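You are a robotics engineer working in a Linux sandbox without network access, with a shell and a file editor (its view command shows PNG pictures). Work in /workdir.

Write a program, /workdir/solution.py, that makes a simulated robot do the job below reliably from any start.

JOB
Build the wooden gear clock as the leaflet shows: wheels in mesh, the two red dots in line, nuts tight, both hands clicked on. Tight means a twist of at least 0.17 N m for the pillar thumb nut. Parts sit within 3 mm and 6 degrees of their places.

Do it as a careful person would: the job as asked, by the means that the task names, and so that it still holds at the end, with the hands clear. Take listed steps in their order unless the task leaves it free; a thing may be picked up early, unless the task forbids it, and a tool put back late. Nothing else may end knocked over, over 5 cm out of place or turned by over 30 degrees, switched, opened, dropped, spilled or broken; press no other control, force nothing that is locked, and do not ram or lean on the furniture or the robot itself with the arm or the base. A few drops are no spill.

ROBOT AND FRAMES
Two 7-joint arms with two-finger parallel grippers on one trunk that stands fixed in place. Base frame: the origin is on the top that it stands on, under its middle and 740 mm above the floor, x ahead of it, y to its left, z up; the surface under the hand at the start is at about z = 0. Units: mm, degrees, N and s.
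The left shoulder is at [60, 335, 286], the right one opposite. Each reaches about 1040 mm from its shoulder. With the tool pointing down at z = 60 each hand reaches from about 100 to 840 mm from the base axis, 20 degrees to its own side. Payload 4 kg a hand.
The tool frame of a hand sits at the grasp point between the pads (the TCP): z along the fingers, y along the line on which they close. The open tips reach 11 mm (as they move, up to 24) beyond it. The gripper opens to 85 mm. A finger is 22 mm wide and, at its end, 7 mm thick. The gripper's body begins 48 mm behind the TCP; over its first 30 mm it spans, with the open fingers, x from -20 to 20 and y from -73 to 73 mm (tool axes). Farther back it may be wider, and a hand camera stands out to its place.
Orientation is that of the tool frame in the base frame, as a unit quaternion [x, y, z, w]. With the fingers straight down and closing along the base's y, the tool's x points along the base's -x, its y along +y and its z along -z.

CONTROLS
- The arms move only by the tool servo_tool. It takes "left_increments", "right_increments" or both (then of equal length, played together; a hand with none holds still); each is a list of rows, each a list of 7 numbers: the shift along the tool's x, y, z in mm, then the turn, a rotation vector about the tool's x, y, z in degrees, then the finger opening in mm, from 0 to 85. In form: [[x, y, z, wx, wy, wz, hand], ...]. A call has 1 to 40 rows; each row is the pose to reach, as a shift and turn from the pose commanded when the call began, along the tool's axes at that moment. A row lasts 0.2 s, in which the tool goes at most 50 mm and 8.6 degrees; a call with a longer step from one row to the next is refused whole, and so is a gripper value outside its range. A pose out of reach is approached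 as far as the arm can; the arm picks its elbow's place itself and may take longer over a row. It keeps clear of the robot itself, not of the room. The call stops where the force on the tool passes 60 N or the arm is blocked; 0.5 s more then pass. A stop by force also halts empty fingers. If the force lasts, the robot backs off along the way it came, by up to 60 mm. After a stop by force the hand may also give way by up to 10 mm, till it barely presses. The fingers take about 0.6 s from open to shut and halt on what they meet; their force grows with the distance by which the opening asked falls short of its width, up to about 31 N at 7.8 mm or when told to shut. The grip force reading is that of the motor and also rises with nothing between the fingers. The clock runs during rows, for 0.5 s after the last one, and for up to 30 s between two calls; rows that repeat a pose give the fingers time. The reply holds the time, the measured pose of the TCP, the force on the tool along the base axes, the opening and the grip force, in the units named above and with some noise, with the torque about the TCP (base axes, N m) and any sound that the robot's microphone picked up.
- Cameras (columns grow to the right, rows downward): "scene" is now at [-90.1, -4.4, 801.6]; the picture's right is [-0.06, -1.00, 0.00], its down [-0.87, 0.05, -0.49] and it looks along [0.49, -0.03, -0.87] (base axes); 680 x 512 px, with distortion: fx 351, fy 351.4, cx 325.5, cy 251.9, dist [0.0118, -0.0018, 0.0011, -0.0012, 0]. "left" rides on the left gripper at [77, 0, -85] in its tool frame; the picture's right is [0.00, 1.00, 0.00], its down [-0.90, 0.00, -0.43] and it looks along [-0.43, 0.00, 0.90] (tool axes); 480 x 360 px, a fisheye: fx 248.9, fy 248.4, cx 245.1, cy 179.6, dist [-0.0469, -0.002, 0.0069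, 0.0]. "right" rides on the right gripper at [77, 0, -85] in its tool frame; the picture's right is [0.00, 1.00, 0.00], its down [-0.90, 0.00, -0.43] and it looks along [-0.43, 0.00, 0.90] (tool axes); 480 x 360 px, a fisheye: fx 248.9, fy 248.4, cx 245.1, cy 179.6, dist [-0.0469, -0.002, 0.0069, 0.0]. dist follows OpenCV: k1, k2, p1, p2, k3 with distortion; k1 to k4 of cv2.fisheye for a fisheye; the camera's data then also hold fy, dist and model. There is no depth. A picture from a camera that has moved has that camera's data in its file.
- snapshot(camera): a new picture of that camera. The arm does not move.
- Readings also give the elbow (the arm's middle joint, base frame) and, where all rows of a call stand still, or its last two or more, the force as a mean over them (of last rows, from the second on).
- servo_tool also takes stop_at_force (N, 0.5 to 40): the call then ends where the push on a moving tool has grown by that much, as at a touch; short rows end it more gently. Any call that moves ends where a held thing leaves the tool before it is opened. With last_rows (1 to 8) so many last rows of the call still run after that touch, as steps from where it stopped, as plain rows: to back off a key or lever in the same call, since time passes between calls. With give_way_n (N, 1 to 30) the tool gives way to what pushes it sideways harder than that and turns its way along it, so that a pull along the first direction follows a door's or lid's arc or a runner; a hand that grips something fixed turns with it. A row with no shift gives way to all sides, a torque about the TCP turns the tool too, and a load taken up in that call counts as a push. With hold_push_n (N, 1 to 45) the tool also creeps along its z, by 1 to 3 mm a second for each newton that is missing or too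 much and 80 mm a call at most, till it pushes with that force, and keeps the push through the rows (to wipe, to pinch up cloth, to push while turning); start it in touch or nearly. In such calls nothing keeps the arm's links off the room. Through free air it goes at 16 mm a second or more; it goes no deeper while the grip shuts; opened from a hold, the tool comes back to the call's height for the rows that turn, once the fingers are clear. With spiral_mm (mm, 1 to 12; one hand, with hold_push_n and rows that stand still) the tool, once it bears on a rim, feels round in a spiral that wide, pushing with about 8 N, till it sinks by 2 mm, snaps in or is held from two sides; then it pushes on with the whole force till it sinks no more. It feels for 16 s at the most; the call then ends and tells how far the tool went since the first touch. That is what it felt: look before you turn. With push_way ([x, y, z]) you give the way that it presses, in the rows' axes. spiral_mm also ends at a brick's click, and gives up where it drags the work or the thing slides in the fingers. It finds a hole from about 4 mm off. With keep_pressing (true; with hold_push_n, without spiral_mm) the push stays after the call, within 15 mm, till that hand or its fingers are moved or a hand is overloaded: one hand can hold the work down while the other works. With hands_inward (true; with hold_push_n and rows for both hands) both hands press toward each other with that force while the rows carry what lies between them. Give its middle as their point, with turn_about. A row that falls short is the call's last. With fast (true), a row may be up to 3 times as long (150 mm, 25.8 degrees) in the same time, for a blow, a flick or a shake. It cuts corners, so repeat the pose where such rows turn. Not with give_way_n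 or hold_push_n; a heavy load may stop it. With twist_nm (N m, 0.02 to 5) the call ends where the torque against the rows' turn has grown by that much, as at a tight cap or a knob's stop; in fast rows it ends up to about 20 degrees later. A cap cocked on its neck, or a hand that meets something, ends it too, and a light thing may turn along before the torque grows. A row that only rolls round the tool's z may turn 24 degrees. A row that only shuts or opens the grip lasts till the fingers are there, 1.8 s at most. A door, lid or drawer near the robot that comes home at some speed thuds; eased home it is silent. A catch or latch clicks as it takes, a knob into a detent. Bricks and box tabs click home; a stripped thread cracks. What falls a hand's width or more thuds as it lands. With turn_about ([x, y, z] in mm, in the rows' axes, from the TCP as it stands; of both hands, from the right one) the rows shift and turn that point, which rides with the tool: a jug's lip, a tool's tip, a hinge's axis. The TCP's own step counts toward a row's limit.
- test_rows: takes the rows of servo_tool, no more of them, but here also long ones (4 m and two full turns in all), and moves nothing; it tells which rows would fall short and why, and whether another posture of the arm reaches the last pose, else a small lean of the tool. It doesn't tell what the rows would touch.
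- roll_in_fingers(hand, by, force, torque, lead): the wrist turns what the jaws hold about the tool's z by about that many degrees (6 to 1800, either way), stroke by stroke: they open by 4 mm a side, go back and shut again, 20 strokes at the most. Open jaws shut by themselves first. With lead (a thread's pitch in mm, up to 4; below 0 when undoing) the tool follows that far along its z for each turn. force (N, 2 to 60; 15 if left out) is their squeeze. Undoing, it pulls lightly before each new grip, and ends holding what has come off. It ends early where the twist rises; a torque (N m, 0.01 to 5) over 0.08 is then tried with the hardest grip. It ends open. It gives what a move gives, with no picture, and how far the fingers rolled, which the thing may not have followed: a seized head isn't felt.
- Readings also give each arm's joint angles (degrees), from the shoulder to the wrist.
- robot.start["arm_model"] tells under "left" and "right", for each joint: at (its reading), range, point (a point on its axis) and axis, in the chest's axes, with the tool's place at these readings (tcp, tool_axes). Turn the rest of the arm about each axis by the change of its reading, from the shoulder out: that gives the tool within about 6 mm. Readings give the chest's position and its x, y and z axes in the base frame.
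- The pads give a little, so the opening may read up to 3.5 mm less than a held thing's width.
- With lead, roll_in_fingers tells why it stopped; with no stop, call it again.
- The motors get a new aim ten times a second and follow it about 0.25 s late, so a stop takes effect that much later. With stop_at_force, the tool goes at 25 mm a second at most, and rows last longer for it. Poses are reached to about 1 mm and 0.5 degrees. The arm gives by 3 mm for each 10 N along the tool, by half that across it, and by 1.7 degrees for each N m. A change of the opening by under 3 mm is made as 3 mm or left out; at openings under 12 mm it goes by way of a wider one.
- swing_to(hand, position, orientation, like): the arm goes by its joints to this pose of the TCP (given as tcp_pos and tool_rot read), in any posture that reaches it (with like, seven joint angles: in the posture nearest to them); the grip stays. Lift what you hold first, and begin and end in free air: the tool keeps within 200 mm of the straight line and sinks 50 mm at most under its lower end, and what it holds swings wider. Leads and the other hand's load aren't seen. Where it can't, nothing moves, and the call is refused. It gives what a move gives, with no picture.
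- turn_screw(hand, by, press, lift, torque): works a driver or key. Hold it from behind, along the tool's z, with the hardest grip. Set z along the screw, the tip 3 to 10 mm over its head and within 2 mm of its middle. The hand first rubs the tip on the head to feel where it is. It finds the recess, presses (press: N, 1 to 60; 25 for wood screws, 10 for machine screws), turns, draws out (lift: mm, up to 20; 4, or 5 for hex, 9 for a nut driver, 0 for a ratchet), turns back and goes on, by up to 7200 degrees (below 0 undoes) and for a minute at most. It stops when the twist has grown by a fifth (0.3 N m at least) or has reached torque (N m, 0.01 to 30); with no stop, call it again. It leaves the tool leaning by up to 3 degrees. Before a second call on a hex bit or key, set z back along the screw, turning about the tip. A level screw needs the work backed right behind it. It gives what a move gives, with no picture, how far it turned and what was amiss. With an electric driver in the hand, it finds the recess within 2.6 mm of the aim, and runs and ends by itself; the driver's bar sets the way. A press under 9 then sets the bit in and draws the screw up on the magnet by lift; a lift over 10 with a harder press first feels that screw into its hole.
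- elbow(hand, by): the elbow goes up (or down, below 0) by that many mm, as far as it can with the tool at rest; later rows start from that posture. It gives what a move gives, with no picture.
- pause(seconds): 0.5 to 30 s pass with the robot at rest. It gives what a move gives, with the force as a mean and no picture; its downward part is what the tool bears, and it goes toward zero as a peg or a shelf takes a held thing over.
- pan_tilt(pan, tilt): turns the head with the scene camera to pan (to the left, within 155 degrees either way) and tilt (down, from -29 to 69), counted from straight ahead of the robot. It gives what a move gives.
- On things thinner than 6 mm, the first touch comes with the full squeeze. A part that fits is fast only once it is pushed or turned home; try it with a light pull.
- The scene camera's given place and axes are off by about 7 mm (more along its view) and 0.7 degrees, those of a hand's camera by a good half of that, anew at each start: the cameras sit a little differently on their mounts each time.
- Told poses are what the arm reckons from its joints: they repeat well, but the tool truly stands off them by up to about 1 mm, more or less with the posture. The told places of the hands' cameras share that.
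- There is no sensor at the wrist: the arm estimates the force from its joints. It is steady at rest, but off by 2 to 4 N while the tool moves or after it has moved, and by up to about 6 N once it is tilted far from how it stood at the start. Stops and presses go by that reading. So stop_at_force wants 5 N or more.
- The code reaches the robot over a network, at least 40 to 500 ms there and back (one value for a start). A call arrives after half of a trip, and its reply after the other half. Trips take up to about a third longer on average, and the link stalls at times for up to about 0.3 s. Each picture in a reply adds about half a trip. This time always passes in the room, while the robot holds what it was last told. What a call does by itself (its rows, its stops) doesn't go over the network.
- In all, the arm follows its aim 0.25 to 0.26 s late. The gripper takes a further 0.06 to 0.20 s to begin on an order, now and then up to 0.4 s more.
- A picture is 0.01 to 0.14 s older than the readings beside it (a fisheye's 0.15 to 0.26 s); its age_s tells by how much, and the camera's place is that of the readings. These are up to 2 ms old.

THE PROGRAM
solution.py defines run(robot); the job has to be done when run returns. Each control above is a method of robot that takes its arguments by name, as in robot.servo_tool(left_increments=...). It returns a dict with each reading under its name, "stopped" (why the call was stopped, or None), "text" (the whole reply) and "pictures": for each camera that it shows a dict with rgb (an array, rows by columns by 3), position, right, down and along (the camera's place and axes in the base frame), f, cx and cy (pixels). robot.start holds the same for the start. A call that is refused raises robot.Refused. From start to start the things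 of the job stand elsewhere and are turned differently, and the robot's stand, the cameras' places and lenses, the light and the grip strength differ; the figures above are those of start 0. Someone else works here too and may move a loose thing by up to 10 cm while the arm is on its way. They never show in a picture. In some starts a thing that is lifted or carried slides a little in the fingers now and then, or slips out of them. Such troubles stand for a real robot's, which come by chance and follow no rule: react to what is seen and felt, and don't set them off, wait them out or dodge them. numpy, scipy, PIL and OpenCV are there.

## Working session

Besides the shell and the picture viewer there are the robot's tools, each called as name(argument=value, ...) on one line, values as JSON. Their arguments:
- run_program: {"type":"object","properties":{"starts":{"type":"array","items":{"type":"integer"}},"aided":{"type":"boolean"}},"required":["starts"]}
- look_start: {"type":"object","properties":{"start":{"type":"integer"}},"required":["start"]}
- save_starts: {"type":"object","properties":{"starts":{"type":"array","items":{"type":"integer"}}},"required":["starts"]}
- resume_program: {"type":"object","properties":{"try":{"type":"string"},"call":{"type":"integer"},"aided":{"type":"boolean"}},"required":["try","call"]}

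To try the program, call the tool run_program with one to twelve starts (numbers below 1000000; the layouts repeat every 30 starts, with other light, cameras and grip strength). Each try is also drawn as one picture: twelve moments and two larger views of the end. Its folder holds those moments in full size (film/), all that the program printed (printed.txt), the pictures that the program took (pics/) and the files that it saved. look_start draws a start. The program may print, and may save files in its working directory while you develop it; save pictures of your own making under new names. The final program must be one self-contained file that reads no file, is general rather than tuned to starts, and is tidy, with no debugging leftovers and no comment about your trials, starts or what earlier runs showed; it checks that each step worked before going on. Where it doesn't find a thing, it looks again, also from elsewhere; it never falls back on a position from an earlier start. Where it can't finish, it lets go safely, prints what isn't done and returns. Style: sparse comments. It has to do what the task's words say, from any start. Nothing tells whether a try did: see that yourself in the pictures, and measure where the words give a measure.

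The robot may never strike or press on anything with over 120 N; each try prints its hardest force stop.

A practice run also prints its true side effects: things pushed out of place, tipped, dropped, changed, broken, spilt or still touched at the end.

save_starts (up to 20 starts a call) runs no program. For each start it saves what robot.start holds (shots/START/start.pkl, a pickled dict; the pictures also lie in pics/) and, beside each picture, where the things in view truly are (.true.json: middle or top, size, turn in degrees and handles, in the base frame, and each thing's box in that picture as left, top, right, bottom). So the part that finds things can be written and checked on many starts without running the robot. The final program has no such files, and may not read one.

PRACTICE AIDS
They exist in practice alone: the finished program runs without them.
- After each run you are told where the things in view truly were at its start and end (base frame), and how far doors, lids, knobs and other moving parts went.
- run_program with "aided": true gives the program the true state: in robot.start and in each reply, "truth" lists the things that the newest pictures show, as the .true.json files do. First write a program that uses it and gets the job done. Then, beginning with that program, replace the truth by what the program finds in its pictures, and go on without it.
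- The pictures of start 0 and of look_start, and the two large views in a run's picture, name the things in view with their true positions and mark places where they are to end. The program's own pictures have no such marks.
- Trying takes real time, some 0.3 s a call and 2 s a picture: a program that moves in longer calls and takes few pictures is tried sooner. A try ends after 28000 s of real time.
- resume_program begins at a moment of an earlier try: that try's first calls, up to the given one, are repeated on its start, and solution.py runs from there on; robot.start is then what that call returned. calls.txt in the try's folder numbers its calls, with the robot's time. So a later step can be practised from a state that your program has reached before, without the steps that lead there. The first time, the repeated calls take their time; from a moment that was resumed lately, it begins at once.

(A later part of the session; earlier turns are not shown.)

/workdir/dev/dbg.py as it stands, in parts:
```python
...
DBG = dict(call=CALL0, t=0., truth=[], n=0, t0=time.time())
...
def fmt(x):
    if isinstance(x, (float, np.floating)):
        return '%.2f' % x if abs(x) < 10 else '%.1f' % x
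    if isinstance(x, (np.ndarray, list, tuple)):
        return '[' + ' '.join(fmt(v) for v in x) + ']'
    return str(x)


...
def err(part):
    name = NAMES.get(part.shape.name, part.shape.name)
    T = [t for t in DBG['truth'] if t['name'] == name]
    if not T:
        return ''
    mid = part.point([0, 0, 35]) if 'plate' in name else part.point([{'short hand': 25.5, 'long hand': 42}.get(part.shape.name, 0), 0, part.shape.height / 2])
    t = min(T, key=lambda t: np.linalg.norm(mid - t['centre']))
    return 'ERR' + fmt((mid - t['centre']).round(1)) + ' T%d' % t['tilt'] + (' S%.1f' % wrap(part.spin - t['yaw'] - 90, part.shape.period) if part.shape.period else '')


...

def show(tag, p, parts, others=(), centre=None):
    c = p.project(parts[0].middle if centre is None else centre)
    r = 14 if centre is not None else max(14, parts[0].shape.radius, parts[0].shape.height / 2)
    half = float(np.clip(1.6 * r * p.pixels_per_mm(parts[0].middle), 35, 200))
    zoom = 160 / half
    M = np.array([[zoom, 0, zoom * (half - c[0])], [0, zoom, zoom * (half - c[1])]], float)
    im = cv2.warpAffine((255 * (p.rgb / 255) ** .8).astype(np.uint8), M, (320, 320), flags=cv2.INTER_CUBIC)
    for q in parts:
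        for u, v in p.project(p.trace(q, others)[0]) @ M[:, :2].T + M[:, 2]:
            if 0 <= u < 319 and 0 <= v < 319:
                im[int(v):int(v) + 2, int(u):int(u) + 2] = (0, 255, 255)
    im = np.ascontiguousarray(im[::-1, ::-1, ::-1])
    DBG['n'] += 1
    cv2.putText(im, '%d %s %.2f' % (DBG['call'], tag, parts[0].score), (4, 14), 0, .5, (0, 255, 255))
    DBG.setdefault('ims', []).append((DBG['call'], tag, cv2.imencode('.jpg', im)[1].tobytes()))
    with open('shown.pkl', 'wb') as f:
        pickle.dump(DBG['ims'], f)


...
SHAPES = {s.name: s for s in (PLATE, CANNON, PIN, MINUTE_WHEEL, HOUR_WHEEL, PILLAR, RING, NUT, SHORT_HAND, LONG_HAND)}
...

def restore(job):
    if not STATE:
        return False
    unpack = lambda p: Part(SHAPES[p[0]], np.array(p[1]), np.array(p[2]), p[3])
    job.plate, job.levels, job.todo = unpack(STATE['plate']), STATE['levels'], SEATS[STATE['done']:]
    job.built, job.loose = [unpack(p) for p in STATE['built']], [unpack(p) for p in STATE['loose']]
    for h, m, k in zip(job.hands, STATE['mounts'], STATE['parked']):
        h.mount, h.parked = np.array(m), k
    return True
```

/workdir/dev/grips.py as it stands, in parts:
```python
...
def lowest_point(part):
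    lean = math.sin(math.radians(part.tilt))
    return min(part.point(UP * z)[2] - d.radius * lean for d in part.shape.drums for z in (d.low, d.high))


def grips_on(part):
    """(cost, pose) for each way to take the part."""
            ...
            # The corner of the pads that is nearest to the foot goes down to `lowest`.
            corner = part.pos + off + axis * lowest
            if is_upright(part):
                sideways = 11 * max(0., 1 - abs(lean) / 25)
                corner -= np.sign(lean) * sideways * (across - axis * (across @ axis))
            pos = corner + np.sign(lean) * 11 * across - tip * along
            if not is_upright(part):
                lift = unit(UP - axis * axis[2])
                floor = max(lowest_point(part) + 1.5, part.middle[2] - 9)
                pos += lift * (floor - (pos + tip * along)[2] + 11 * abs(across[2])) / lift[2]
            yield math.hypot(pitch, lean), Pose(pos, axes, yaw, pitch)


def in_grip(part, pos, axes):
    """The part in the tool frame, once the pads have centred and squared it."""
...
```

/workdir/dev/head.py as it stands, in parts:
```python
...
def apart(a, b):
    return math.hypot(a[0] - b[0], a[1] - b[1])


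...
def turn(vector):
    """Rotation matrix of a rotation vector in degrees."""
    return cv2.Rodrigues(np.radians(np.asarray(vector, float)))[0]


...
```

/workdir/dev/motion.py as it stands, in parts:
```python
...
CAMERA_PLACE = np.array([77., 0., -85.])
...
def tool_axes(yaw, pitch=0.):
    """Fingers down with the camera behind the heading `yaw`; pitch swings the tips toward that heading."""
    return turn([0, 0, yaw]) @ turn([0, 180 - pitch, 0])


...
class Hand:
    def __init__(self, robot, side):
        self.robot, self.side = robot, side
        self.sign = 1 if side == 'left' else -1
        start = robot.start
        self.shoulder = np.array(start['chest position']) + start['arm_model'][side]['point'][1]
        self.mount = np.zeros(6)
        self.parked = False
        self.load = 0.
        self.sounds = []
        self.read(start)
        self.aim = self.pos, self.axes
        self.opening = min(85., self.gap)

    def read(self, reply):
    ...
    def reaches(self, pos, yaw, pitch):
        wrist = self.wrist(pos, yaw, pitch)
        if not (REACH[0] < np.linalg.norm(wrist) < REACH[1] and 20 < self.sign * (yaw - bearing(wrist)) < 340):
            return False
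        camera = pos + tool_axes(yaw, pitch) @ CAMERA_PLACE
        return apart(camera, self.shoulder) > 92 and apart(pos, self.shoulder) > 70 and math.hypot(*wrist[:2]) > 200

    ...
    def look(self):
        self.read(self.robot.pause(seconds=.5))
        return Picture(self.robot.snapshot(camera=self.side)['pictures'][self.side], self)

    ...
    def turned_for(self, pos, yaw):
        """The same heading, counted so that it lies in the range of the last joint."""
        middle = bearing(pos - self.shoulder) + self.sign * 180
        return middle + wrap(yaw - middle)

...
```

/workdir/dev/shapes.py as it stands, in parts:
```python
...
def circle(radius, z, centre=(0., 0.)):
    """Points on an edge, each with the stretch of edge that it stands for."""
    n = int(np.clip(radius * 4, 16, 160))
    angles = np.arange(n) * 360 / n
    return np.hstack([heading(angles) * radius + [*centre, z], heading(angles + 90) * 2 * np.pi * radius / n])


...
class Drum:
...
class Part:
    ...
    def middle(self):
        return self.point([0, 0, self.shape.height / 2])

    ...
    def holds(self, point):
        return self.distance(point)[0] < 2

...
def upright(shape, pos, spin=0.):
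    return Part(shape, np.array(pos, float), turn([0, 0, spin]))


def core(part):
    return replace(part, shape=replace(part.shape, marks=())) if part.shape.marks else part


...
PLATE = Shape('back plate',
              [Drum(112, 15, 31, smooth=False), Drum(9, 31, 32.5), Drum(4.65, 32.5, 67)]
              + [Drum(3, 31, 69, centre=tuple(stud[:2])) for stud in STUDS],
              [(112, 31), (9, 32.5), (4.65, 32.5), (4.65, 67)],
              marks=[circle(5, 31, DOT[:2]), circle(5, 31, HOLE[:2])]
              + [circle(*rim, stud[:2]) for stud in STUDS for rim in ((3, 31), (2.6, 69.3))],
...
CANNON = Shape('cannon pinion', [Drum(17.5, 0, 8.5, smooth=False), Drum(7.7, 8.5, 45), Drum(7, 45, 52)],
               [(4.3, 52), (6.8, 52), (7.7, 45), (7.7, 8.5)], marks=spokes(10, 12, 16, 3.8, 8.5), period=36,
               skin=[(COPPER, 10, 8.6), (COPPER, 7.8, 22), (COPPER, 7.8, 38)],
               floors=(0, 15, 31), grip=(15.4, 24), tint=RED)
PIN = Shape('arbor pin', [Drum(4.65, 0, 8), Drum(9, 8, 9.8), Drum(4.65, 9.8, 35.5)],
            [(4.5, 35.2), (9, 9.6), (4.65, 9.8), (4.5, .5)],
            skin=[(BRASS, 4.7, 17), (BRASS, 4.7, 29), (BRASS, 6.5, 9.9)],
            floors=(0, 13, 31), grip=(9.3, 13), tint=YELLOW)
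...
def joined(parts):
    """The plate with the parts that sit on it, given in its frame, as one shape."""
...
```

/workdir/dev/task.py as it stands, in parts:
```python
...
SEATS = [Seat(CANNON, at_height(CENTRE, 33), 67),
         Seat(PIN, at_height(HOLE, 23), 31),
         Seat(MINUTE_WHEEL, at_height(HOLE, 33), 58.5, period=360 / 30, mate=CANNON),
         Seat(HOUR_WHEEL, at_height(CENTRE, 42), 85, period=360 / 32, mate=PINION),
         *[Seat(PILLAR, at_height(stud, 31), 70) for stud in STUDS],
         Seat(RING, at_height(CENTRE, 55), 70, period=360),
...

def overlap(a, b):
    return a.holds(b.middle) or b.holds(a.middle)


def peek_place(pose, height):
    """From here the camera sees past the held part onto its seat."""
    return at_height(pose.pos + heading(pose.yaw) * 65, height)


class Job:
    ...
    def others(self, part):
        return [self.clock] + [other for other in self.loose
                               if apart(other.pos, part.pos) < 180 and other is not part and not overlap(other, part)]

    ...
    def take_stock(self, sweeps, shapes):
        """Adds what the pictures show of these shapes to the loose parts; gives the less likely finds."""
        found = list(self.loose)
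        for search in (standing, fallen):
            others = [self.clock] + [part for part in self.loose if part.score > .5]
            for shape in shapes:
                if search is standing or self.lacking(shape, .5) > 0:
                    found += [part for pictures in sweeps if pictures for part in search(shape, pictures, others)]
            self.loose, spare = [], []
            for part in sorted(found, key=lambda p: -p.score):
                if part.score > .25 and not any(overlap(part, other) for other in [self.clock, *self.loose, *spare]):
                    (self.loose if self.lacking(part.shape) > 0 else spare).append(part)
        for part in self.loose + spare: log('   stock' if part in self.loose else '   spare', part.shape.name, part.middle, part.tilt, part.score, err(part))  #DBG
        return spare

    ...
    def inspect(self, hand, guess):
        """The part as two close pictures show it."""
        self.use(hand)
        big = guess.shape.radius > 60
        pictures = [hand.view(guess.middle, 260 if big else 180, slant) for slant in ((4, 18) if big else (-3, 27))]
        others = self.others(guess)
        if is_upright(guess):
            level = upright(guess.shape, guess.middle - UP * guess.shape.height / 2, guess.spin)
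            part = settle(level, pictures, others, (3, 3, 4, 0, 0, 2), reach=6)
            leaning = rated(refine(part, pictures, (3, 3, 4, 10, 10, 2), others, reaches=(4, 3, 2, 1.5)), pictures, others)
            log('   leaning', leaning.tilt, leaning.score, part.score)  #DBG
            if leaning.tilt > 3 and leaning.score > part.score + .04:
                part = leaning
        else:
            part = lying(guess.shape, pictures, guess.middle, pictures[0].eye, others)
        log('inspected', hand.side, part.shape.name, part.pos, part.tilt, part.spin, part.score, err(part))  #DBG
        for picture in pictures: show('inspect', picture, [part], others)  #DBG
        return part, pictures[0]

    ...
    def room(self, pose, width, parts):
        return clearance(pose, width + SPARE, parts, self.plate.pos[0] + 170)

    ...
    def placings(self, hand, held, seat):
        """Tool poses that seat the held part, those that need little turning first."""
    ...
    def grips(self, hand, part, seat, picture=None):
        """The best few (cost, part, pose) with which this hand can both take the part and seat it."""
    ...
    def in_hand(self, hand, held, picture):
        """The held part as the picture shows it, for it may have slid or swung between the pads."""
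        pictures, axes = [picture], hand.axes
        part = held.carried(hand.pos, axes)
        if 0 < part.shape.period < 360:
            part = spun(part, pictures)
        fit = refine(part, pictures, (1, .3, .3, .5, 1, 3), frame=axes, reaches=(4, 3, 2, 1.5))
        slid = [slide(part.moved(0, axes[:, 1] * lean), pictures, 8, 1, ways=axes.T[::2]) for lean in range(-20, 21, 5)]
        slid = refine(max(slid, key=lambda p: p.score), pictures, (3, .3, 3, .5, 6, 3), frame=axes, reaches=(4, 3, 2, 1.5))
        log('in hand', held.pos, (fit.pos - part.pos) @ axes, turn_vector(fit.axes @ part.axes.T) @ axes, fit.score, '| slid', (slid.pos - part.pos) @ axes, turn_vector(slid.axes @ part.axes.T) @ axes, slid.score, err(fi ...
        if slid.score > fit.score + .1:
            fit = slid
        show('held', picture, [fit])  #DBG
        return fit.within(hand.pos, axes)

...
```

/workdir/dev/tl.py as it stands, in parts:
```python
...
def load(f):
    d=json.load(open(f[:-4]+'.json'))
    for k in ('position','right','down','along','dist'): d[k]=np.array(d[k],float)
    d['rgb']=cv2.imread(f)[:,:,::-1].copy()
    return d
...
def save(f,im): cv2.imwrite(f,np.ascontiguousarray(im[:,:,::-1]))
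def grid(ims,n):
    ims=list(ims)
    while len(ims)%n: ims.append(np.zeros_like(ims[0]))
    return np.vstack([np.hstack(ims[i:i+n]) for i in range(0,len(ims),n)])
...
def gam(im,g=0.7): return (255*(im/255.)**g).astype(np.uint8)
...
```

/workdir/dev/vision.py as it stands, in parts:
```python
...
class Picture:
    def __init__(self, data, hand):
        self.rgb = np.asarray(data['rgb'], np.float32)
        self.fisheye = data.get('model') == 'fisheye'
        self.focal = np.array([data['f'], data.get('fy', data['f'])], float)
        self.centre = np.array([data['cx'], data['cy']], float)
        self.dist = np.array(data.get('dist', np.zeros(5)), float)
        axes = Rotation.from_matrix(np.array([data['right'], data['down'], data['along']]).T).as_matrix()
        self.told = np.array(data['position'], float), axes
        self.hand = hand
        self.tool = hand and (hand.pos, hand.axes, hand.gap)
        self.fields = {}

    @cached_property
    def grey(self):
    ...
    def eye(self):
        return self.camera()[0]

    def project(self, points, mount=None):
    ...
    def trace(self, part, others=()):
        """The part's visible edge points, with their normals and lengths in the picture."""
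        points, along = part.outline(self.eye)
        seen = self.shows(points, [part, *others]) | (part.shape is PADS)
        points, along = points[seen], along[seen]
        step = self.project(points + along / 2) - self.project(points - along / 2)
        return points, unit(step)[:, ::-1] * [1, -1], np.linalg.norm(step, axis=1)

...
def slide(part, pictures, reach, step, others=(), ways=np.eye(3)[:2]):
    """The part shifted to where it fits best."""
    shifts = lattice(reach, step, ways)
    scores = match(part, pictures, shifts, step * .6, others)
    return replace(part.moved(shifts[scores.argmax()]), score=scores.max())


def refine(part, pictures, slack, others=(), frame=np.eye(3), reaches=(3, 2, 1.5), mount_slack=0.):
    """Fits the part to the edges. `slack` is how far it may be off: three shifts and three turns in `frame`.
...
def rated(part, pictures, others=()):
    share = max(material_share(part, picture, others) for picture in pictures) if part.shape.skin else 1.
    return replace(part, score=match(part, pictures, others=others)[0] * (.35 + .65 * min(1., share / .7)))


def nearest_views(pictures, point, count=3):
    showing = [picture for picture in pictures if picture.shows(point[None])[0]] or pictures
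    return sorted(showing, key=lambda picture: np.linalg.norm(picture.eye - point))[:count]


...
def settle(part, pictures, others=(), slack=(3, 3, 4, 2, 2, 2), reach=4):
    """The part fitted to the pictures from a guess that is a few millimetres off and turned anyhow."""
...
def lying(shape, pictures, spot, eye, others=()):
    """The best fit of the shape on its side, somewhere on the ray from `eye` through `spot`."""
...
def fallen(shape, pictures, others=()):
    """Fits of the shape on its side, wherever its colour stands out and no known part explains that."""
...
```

View /workdir/v/a.png

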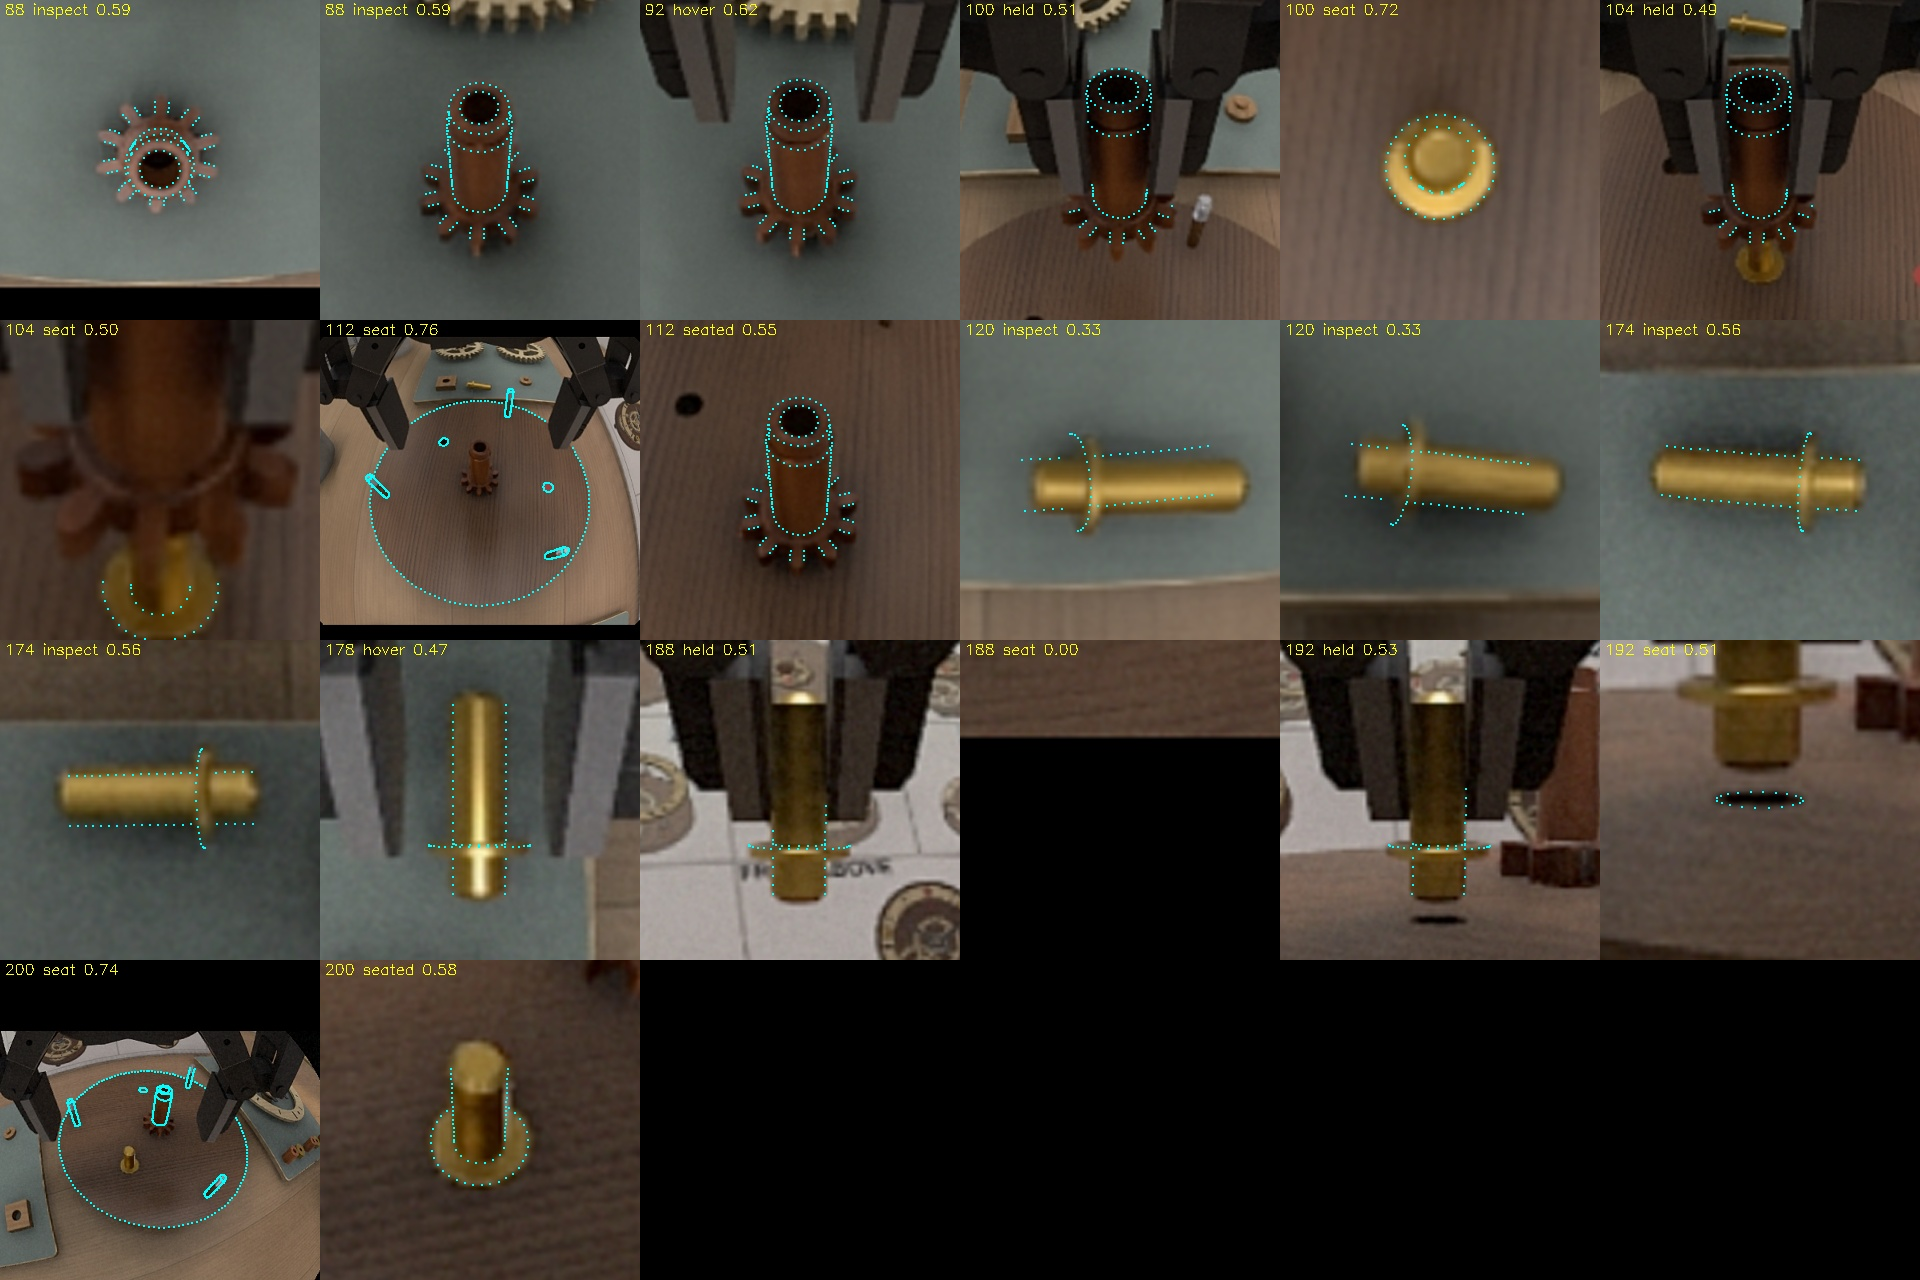

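```bash
cd /workdir/dev; cat > ed.py <<'E'
def sub(f,a,b,n=1):
    f='/workdir/dev/'+f; s=open(f).read(); assert s.count(a)>=1,(f,a); assert n==0 or s.count(a)==1,('many',f,a); open(f,'w').write(s.replace(a,b))
def between(f,a,b,new):
    f='/workdir/dev/'+f; s=open(f).read(); i=s.index(a); j=s.index(b,i) if b else len(s); open(f,'w').write(s[:i]+new+s[j:])
E
python3 - <<'E'
from ed import *
sub('shapes.py',"""[Drum(4.65, 0, 8), Drum(9, 8, 9.8), Drum(4.65, 9.8, 35.5)],
            [(4.5, 35.2), (9, 9.6), (4.65, 9.8), (4.5, .5)],""","""[Drum(4.65, .3, 8), Drum(9, 8, 9.8), Drum(4.65, 9.8, 35.3)],
            [(4.4, 35.3), (9, 9.6), (4.65, 9.8), (4.4, .3)],""")
between('task.py','def overlap','def peek_place','''def overlap(a, b):
    return a.holds(b.middle) or b.holds(a.middle) or (a.shape is b.shape and apart(a.middle, b.middle) < 1.5 * a.shape.radius)


''')
sub('task.py',"""            part = settle(level, pictures, others, (3, 3, 4, 0, 0, 2), reach=6)
""","""            level = replace(slide(core(level), pictures, 10.5, 1.5, others, np.eye(3)), shape=guess.shape)
            part = settle(level, pictures, others, (3, 3, 4, 0, 0, 2), reach=2)
""")
sub('task.py',"fit = refine(part, pictures, (1, .3, .3, .5, 1, 3), frame=axes, reaches=(4, 3, 2, 1.5))","""wide = part.shape.radius > 40
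        fit = refine(part, pictures, (.5, .3, .3, wide, wide, 3), frame=axes, reaches=(4, 3, 2, 1.5))""")
sub('task.py',"(3, .3, 3, .5, 6, 3)","(3, .3, 3, wide, 6, 3)")
sub('task.py',"        show('held', picture, [fit])  #DBG","        show('held', picture, [fit], prior=part)  #DBG")
sub('task.py',"for picture in pictures: show('inspect', picture, [part], others)  #DBG","for picture in pictures: show('inspect', picture, [part], others, prior=guess)  #DBG")
sub('task.py',"for part in self.loose + spare: log(","for part in [p for p in self.loose + spare[:4] if p.shape in shapes]: log(")
sub('grips.py',"lowest_point(part) + 1.5, part.middle[2] - 9","lowest_point(part) + 2.5, part.middle[2] - 9")
sub('motion.py',"""        return Picture(self.robot.snapshot(camera=self.side)['pictures'][self.side], self)""","""        return Picture(self.robot.snapshot(camera=self.side)['pictures'][self.side], self)""")
sub('vision.py',"        self.fields = {}\n","        self.fields = {}\n        tag_picture(self)  #DBG\n")
sub('dbg.py',"def show(tag, p, parts, others=(), centre=None):\n","""def tag_picture(p):
    p.call = DBG['call']
    DBG.setdefault('pics', {})[p.call] = dict(side=p.hand.side, tool=p.tool, truth=DBG['truth'])


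def packed(p):
    return p and (p.shape.name, p.pos, p.axes, p.score)


def show(tag, p, parts, others=(), centre=None, prior=None):
    DBG.setdefault('cases', []).append(dict(tag=tag, call=p.call, mount=p.hand.mount.copy(), part=packed(parts[0]), prior=packed(prior), others=[packed(o) for o in others], built=[packed(b) for b in DBG['job'].built]))
    with open('cases.pkl', 'wb') as f:
        pickle.dump((DBG['pics'], DBG['cases']), f)
""")
sub('dbg.py',"def restore(job):\n","def restore(job):\n    DBG['job'] = job\n")
sub('dbg.py',"{'short hand': 25.5, 'long hand': 42}","{'short hand': 17, 'long hand': 33}")
E
cat > off.py <<'E'
# offline helpers on top of the solution's modules
import glob, json, os, pickle, types, sys
os.environ.setdefault('OMP_NUM_THREADS','1')
for _m in ('head','shapes','vision','motion','grips','task'): exec(compile(open(f'/workdir/dev/{_m}.py').read(),_m,'exec'))
STATE,CALL0,STOP_AT,MAX_TRIES=None,0,99,6
exec(open('/workdir/dev/dbg.py').read())
def tag_picture(p): pass
def show(*a,**k): pass
def log(*a): print(' '.join(fmt(x) for x in a))
from tl import load, save, grid, gam
class FH:
    def __init__(s, side): s.side = side; s.mount = np.zeros(6)
CT = np.array([[0, 1, 0], [-.9026, 0, -.4305], [-.4305, 0, .9026]]).T
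def pic(f, hand, gap=85.):
    d = load(f); u,_,vt=np.linalg.svd(np.array([d['right'],d['down'],d['along']]).T); A = u@vt @ CT.T
    hand.pos, hand.axes, hand.gap = d['position'] - A @ CAMERA_PLACE, A, gap
    p = Picture(d, hand); p.name = f.split('/')[-1][:-4]; return p
def rundir(run): return glob.glob(f'/workdir/runs/{run}*')[0]
def pics(run, hand, a=1, b=9999, gap=85.):
    fs=sorted(glob.glob(f'{rundir(run)}/pics/*_{hand.side}.png'), key=lambda f: int(f.split('/')[-1].split('_')[0]))
    return [pic(f, hand, gap) for f in fs if a<=int(f.split('/')[-1].split('_')[0])<=b]
def unpack(p): return p and Part(SHAPES[p[0]],np.array(p[1]),np.array(p[2]),p[3])
class Run:
    def __init__(s,run):
        s.dir=rundir(run); s.name=os.path.basename(s.dir); s.meta,s.cases=pickle.load(open(s.dir+'/cases.pkl','rb'))
        for c in s.cases:
            c['part'],c['prior']=unpack(c['part']),unpack(c['prior']); c['built']=[unpack(b) for b in c['built']]; c['others']=[unpack(o) for o in c['others']]
            c['others']=[replace(o,shape=joined(c['built'])) if o.shape is PLATE else o for o in c['others']]
        s.mounts={s.meta[c['call']]['side']:c['mount'] for c in s.cases}
    def pic(s,call):
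        m=s.meta[call]; h=FH(m['side']); h.mount=s.mounts.get(h.side,np.zeros(6)).copy(); h.pos,h.axes,h.gap=m['tool']
        p=Picture(load(f"{s.dir}/pics/{call:03d}_{h.side}.png"),h); p.call=call; DBG['truth']=m['truth']; return p
def overlay(p, parts, centre=None, half=40, zoom=4, others=(), g=.8, draw=True, text=''):
    c = p.project(parts[0].middle if centre is None else centre) if half else np.array([240, 180])
    hx, hy = (half, half) if half else (240, 180)
    M = np.array([[zoom, 0, zoom * (hx - c[0])], [0, zoom, zoom * (hy - c[1])]], float)
    im = cv2.warpAffine(gam(p.rgb, g), M, (int(2 * hx * zoom), int(2 * hy * zoom)), flags=cv2.INTER_CUBIC)
    for q in parts if draw else []:
        pts = p.trace(q, [o for o in list(parts) + list(others) if o is not q])[0]
        for u, v in p.project(pts) @ M[:, :2].T + M[:, 2]:
            if 0 <= v < im.shape[0] - 1 and 0 <= u < im.shape[1] - 1: im[int(round(v)), int(round(u))] = (0, 255, 255)
            if zoom >= 3: cv2.circle(im, (int(round(u)), int(round(v))), 1, (0, 255, 255), -1)
    im=np.ascontiguousarray(im[::-1, ::-1]); cv2.putText(im,text,(4,14),0,.5,(255,255,0)); return im
def fake_job(start=0):
    st=pickle.load(open(f'/workdir/shots/{start}/start.pkl','rb')); st.setdefault('stopped',None); st.setdefault('text','')
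    job=Job(types.SimpleNamespace(start=st))
    for h in job.hands:
        h.pos,h.axes=np.array([330.,h.sign*470,360]),tool_axes(h.sign*90); h.aim=h.pos,h.axes; h.joints=[h.sign*25,5,0,95,0,80,115]
    return job
np.set_printoptions(precision=2, suppress=True, linewidth=170)
E
cat > t9.py <<'E'
from off import *
import time
job=fake_job(0); job.plate=upright(PLATE,[304.2,41.4,.53],-3.7); job.built=[upright(CANNON,[0,0,33])]
A=turn([0,0,100])@turn([0,101,0]); pin=Part(PIN,np.array([264.,92.7,41.5]),A)
for h in job.hands:
    t=time.time(); P=job.grips(h,pin,SEATS[1]); print(h.side,[(c,p.yaw,p.pitch) for c,_,p in P],time.time()-t)
    for cost,pose in grips_on(pin):
        pose.yaw=h.turned_for(pose.pos,pose.yaw)
        print('  ',round(pose.yaw),pose.pitch,round(cost),h.reaches(pose.pos,pose.yaw,pose.pitch),'%.1f'%job.room(pose,9.3,job.others(pin)),len(list(job.placings(h,in_grip(pin,pose.pos,pose.axes),SEATS[1]))))
    break
H=FH('left'); H.mount=np.array([-1.86,2.09,9.32,-0.48,0.26,0.38]); P=pics('017_start34',H,1,30)
t=time.time(); print([(f.middle,f.tilt,f.score) for f in fallen(PIN,P,[upright(PLATE,[268,-45.6,0])])],time.time()-t)
P=pics('017_start34',H,113,121); f=lying(PIN,P,np.array([255.4,119.9,7.62]),P[0].eye); print(f.middle,f.tilt,f.score)
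f=lying(PIN,P,np.array([267.4,116.9,17.62]),P[0].eye); print(f.middle,f.tilt,f.score)
ims=[overlay(p,[f],half=35,zoom=5) for p in P]
H=FH('left'); H.mount=np.array([1.50,-0.17,-4.75,0.46,0.18,-0.75]); P=pics('017_start30',H,143,151)
f=settle(upright(PIN,[292,258,10]),P,slack=(3,3,4,0,0,2)); print(f.pos,f.score); ims+=[overlay(p,[f],half=35,zoom=5) for p in P]
save('../v/a.png',grid(ims,4))
E
python3 t9.py
```

```text
left [] 0.04629921913146973
   100 -65 74 False 1.2 9
   100 -60 73 False 1.2 8
   100 -55 72 False 1.2 8
   100 -50 71 False 1.2 8
   100 -45 72 False 1.2 5
   100 -40 73 False 1.2 0
   100 -35 75 False 1.2 0
   100 -30 77 False 1.2 0
   100 -25 80 False 1.3 0
   100 -20 83 False 1.3 0
   100 -15 87 False 1.3 0
   100 -10 90 True 1.3 0
   100 -5 84 True 1.3 0
   280 5 84 True 1.3 0
   280 10 90 True 1.3 0
   280 15 87 False 1.3 0
   280 20 83 False 1.3 3
   280 25 80 False 1.3 4
   280 30 77 False 1.2 4
   280 35 75 False 1.2 3
   280 40 73 False 1.2 4
[(array([266.34, 117.1 ,  15.1 ]), 100.6142354805994, np.float64(0.32725922042327066)), (array([358.49, 275.48,  14.4 ]), 97.13755658628085, np.float64(0.2524699814282649)), (array([385.05, 245.44,  23.94]), 76.02529916158741, np.float64(0.14571300096516066)), (array([349.74, 232.24,  20.71]), 102.94914978573493, np.float64(0.13976119854332275)), (array([347.26, 217.57,  23.48]), 65.40478208721788, np.float64(0.12848929141642504)), (array([369.91, 218.  ,  35.88]), 105.84279603071573, np.float64(0.1250902525241686)), (array([ 176.33, -221.18,   38.14]), 113.78066643422729, np.float64(0.12085110560711256)), (array([325.84, 261.51,   7.42]), 98.82622671543257, np.float64(0.10636822002877909)), (array([345.16, 138.25,  42.9 ]), 103.34929787785276, np.float64(0.05920360747317824)), (array([343.31, 161.21,   6.18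]), 106.44016317657274, np.float64(0.05435658389462197))] 12.34757137298584
[258.47 131.28   5.73] 103.22204138181807 0.1955913176543315
[266.02 130.22  10.14] 90.41537630282647 0.20951530084976197Traceback (most recent call last):
  File "/workdir/dev/t9.py", line 17, in <module>
    f=settle(upright(PIN,[292,258,10]),P,slack=(3,3,4,0,0,2)); print(f.pos,f.score); ims+=[overlay(p,[f],half=35,zoom=5) for p in P]
  File "vision", line 293, in settle
  File "vision", line 173, in refine
IndexError: list index out of range
```

View /workdir/v/a.png

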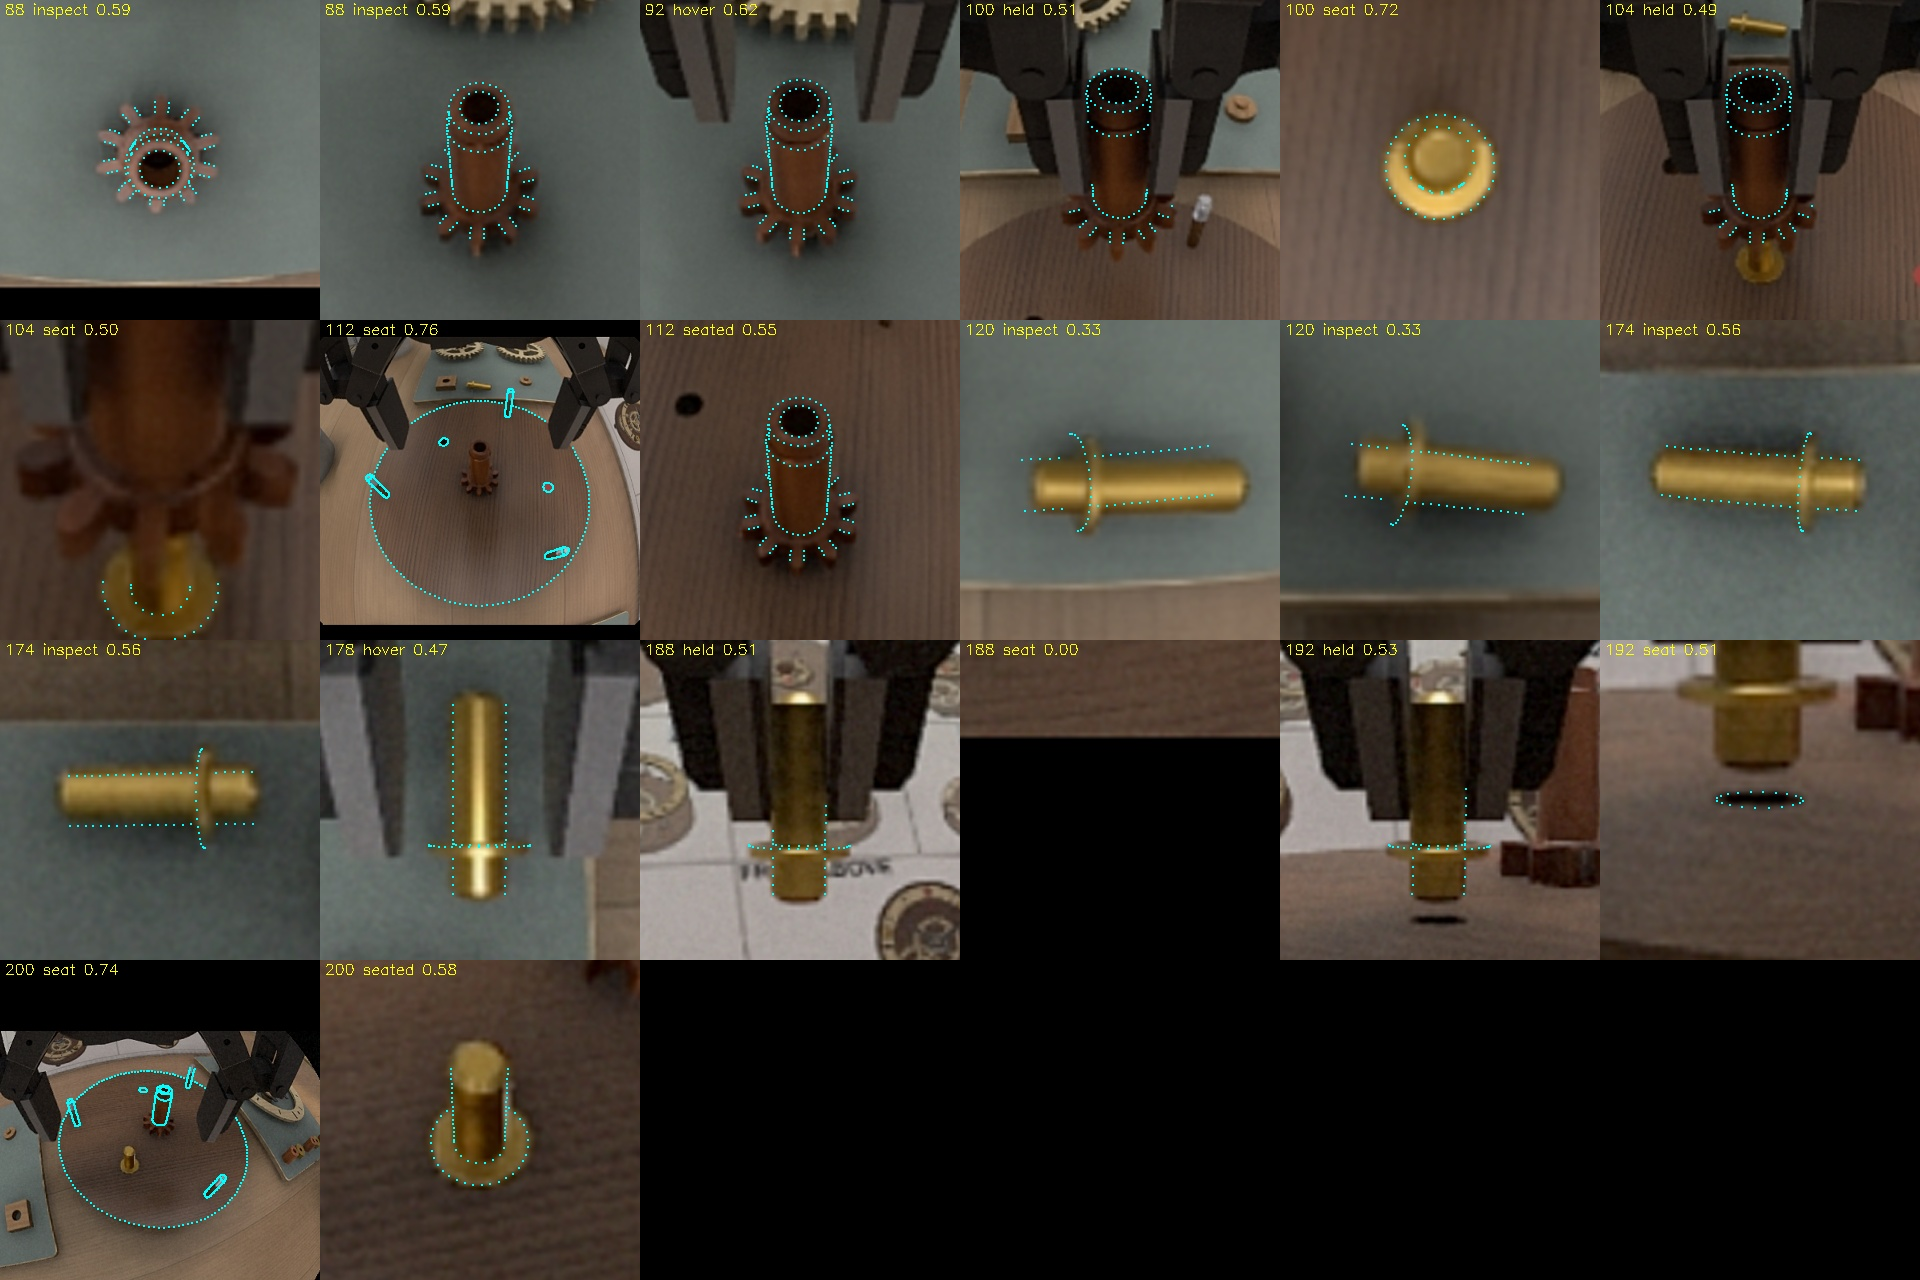

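```bash
cd /workdir/runs/017_start34; ls pics | grep png | tr '\n' ' '; grep -n snapshot calls.txt | awk '{print $1}' | cut -d: -f2 | tr '\n' ' '; sed -n 1,26p calls.txt | awk '{printf "%s:%s ",$1,$4}'
```

```text
000_left.png 000_right.png 000_scene.png 009_left.png 014_left.png 018_left.png 023_left.png 027_left.png 032_left.png 037_left.png 042_left.png 046_left.png 054_right.png 058_right.png 063_right.png 067_right.png 072_right.png 077_right.png 082_right.png 087_right.png 091_right.png 099_left.png 103_left.png 107_left.png 116_left.png 121_left.png 130_left.png 135_left.png 139_left.png 146_right.png 150_right.png 155_right.png 159_right.png 163_right.png 167_right.png 174_left.png 178_left.png 183_left.png 187_left.png 194_right.png 198_right.png 203_right.png 213_right.png 218_right.png 226_right.png 8 12 16 20 24 28 32 36 40 46 50 54 58 62 66 70 74 78 84 88 92 100 104 112 116 120 126 130 134 138 142 146 152 156 160 164 170 174 178 188 192 200 1:test_rows 2:servo_tool 3:servo_tool 4:swing_to 5:test_rows 6:servo_tool 7:pause 8:snapshot 9:test_rows 10:servo_tool 11:pause 12:snapshot 13:test_rows 14:servo_tool 15:pause 16:snapshot 17:test_rows 18:servo_tool 19:pause 20:snapshot 21:test_rows 22:servo_tool 23:pause 24:snapshot 25:test_rows 26:servo_tool 
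```

```bash
cd /workdir/dev; python3 - <<'E'
from ed import *
sub('off.py',"""        s.mounts={""","""        fs=sorted(glob.glob(s.dir+'/pics/*.png'),key=lambda f:int(f.split('/')[-1].split('_')[0])); ks=sorted(s.meta); s.files={}
        J=[(f,np.array(json.load(open(f[:-4]+'.json'))['position'])) for f in fs]; i=0
        for k in ks:
            m=s.meta[k]; e=m['tool'][0]+m['tool'][1]@CAMERA_PLACE
            while np.linalg.norm(J[i][1]-e)>.6: i+=1
            s.files[k]=J[i][0]; i+=1
        s.mounts={""")
sub('off.py','''load(f"{s.dir}/pics/{call:03d}_{h.side}.png")''','load(s.files[call])')
E
cat > t9.py <<'E'
from off import *
import time
H=FH('left'); H.mount=np.array([-1.86,2.09,9.32,-0.48,0.26,0.38]); P=pics('017_start34',H,1,30)
t=time.time(); F=fallen(PIN,P,[upright(PLATE,[268,-45.6,0])]); print([(f.middle,f.tilt,f.score) for f in F[:2]],time.time()-t)
V=nearest_views(P,F[0].middle); ims=[overlay(p,F[:1],half=25,zoom=7) for p in V]
P=pics('017_start34',H,125,136); f=lying(PIN,P,np.array([255.4,119.9,7.62]),P[0].eye); print(f.middle,f.tilt,f.score)
f=lying(PIN,P,np.array([267.4,116.9,17.62]),P[0].eye); print(f.middle,f.tilt,f.score)
ims+=[overlay(p,[f],half=35,zoom=5) for p in P]
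g=rated(refine(f,V,(4,4,4,10,10,10)),V); print(g.middle,g.score);ims+=[overlay(p,[g],half=25,zoom=7) for p in V]
H=FH('left'); H.mount=np.array([1.50,-0.17,-4.75,0.46,0.18,-0.75]); P=pics('017_start30',H,155,172); print([p.name for p in P])
P=P[-2:]
f=settle(upright(PIN,[292,258,10]),P,slack=(3,3,4,0,0,2)); print(f.pos,f.score); ims+=[overlay(p,[f],half=35,zoom=5) for p in P]
save('../v/a.png',grid(ims,5))
E
python3 t9.py
```

```text
[(array([266.34, 117.1 ,  15.1 ]), 100.6142354805994, np.float64(0.32725922042327066)), (array([358.49, 275.48,  14.4 ]), 97.13755658628085, np.float64(0.2524699814282649))] 12.806099891662598
[267.2  115.33  16.8 ] 90.81325833399741 0.4338404019083894
[267.12 116.81  17.25] 101.0144204522954 0.416667661829829
[266.28 117.06  15.19] 0.35292601911745497
['163_left', '167_left', '172_left']
[291.16 257.95  10.59] 0.646021411969107
```

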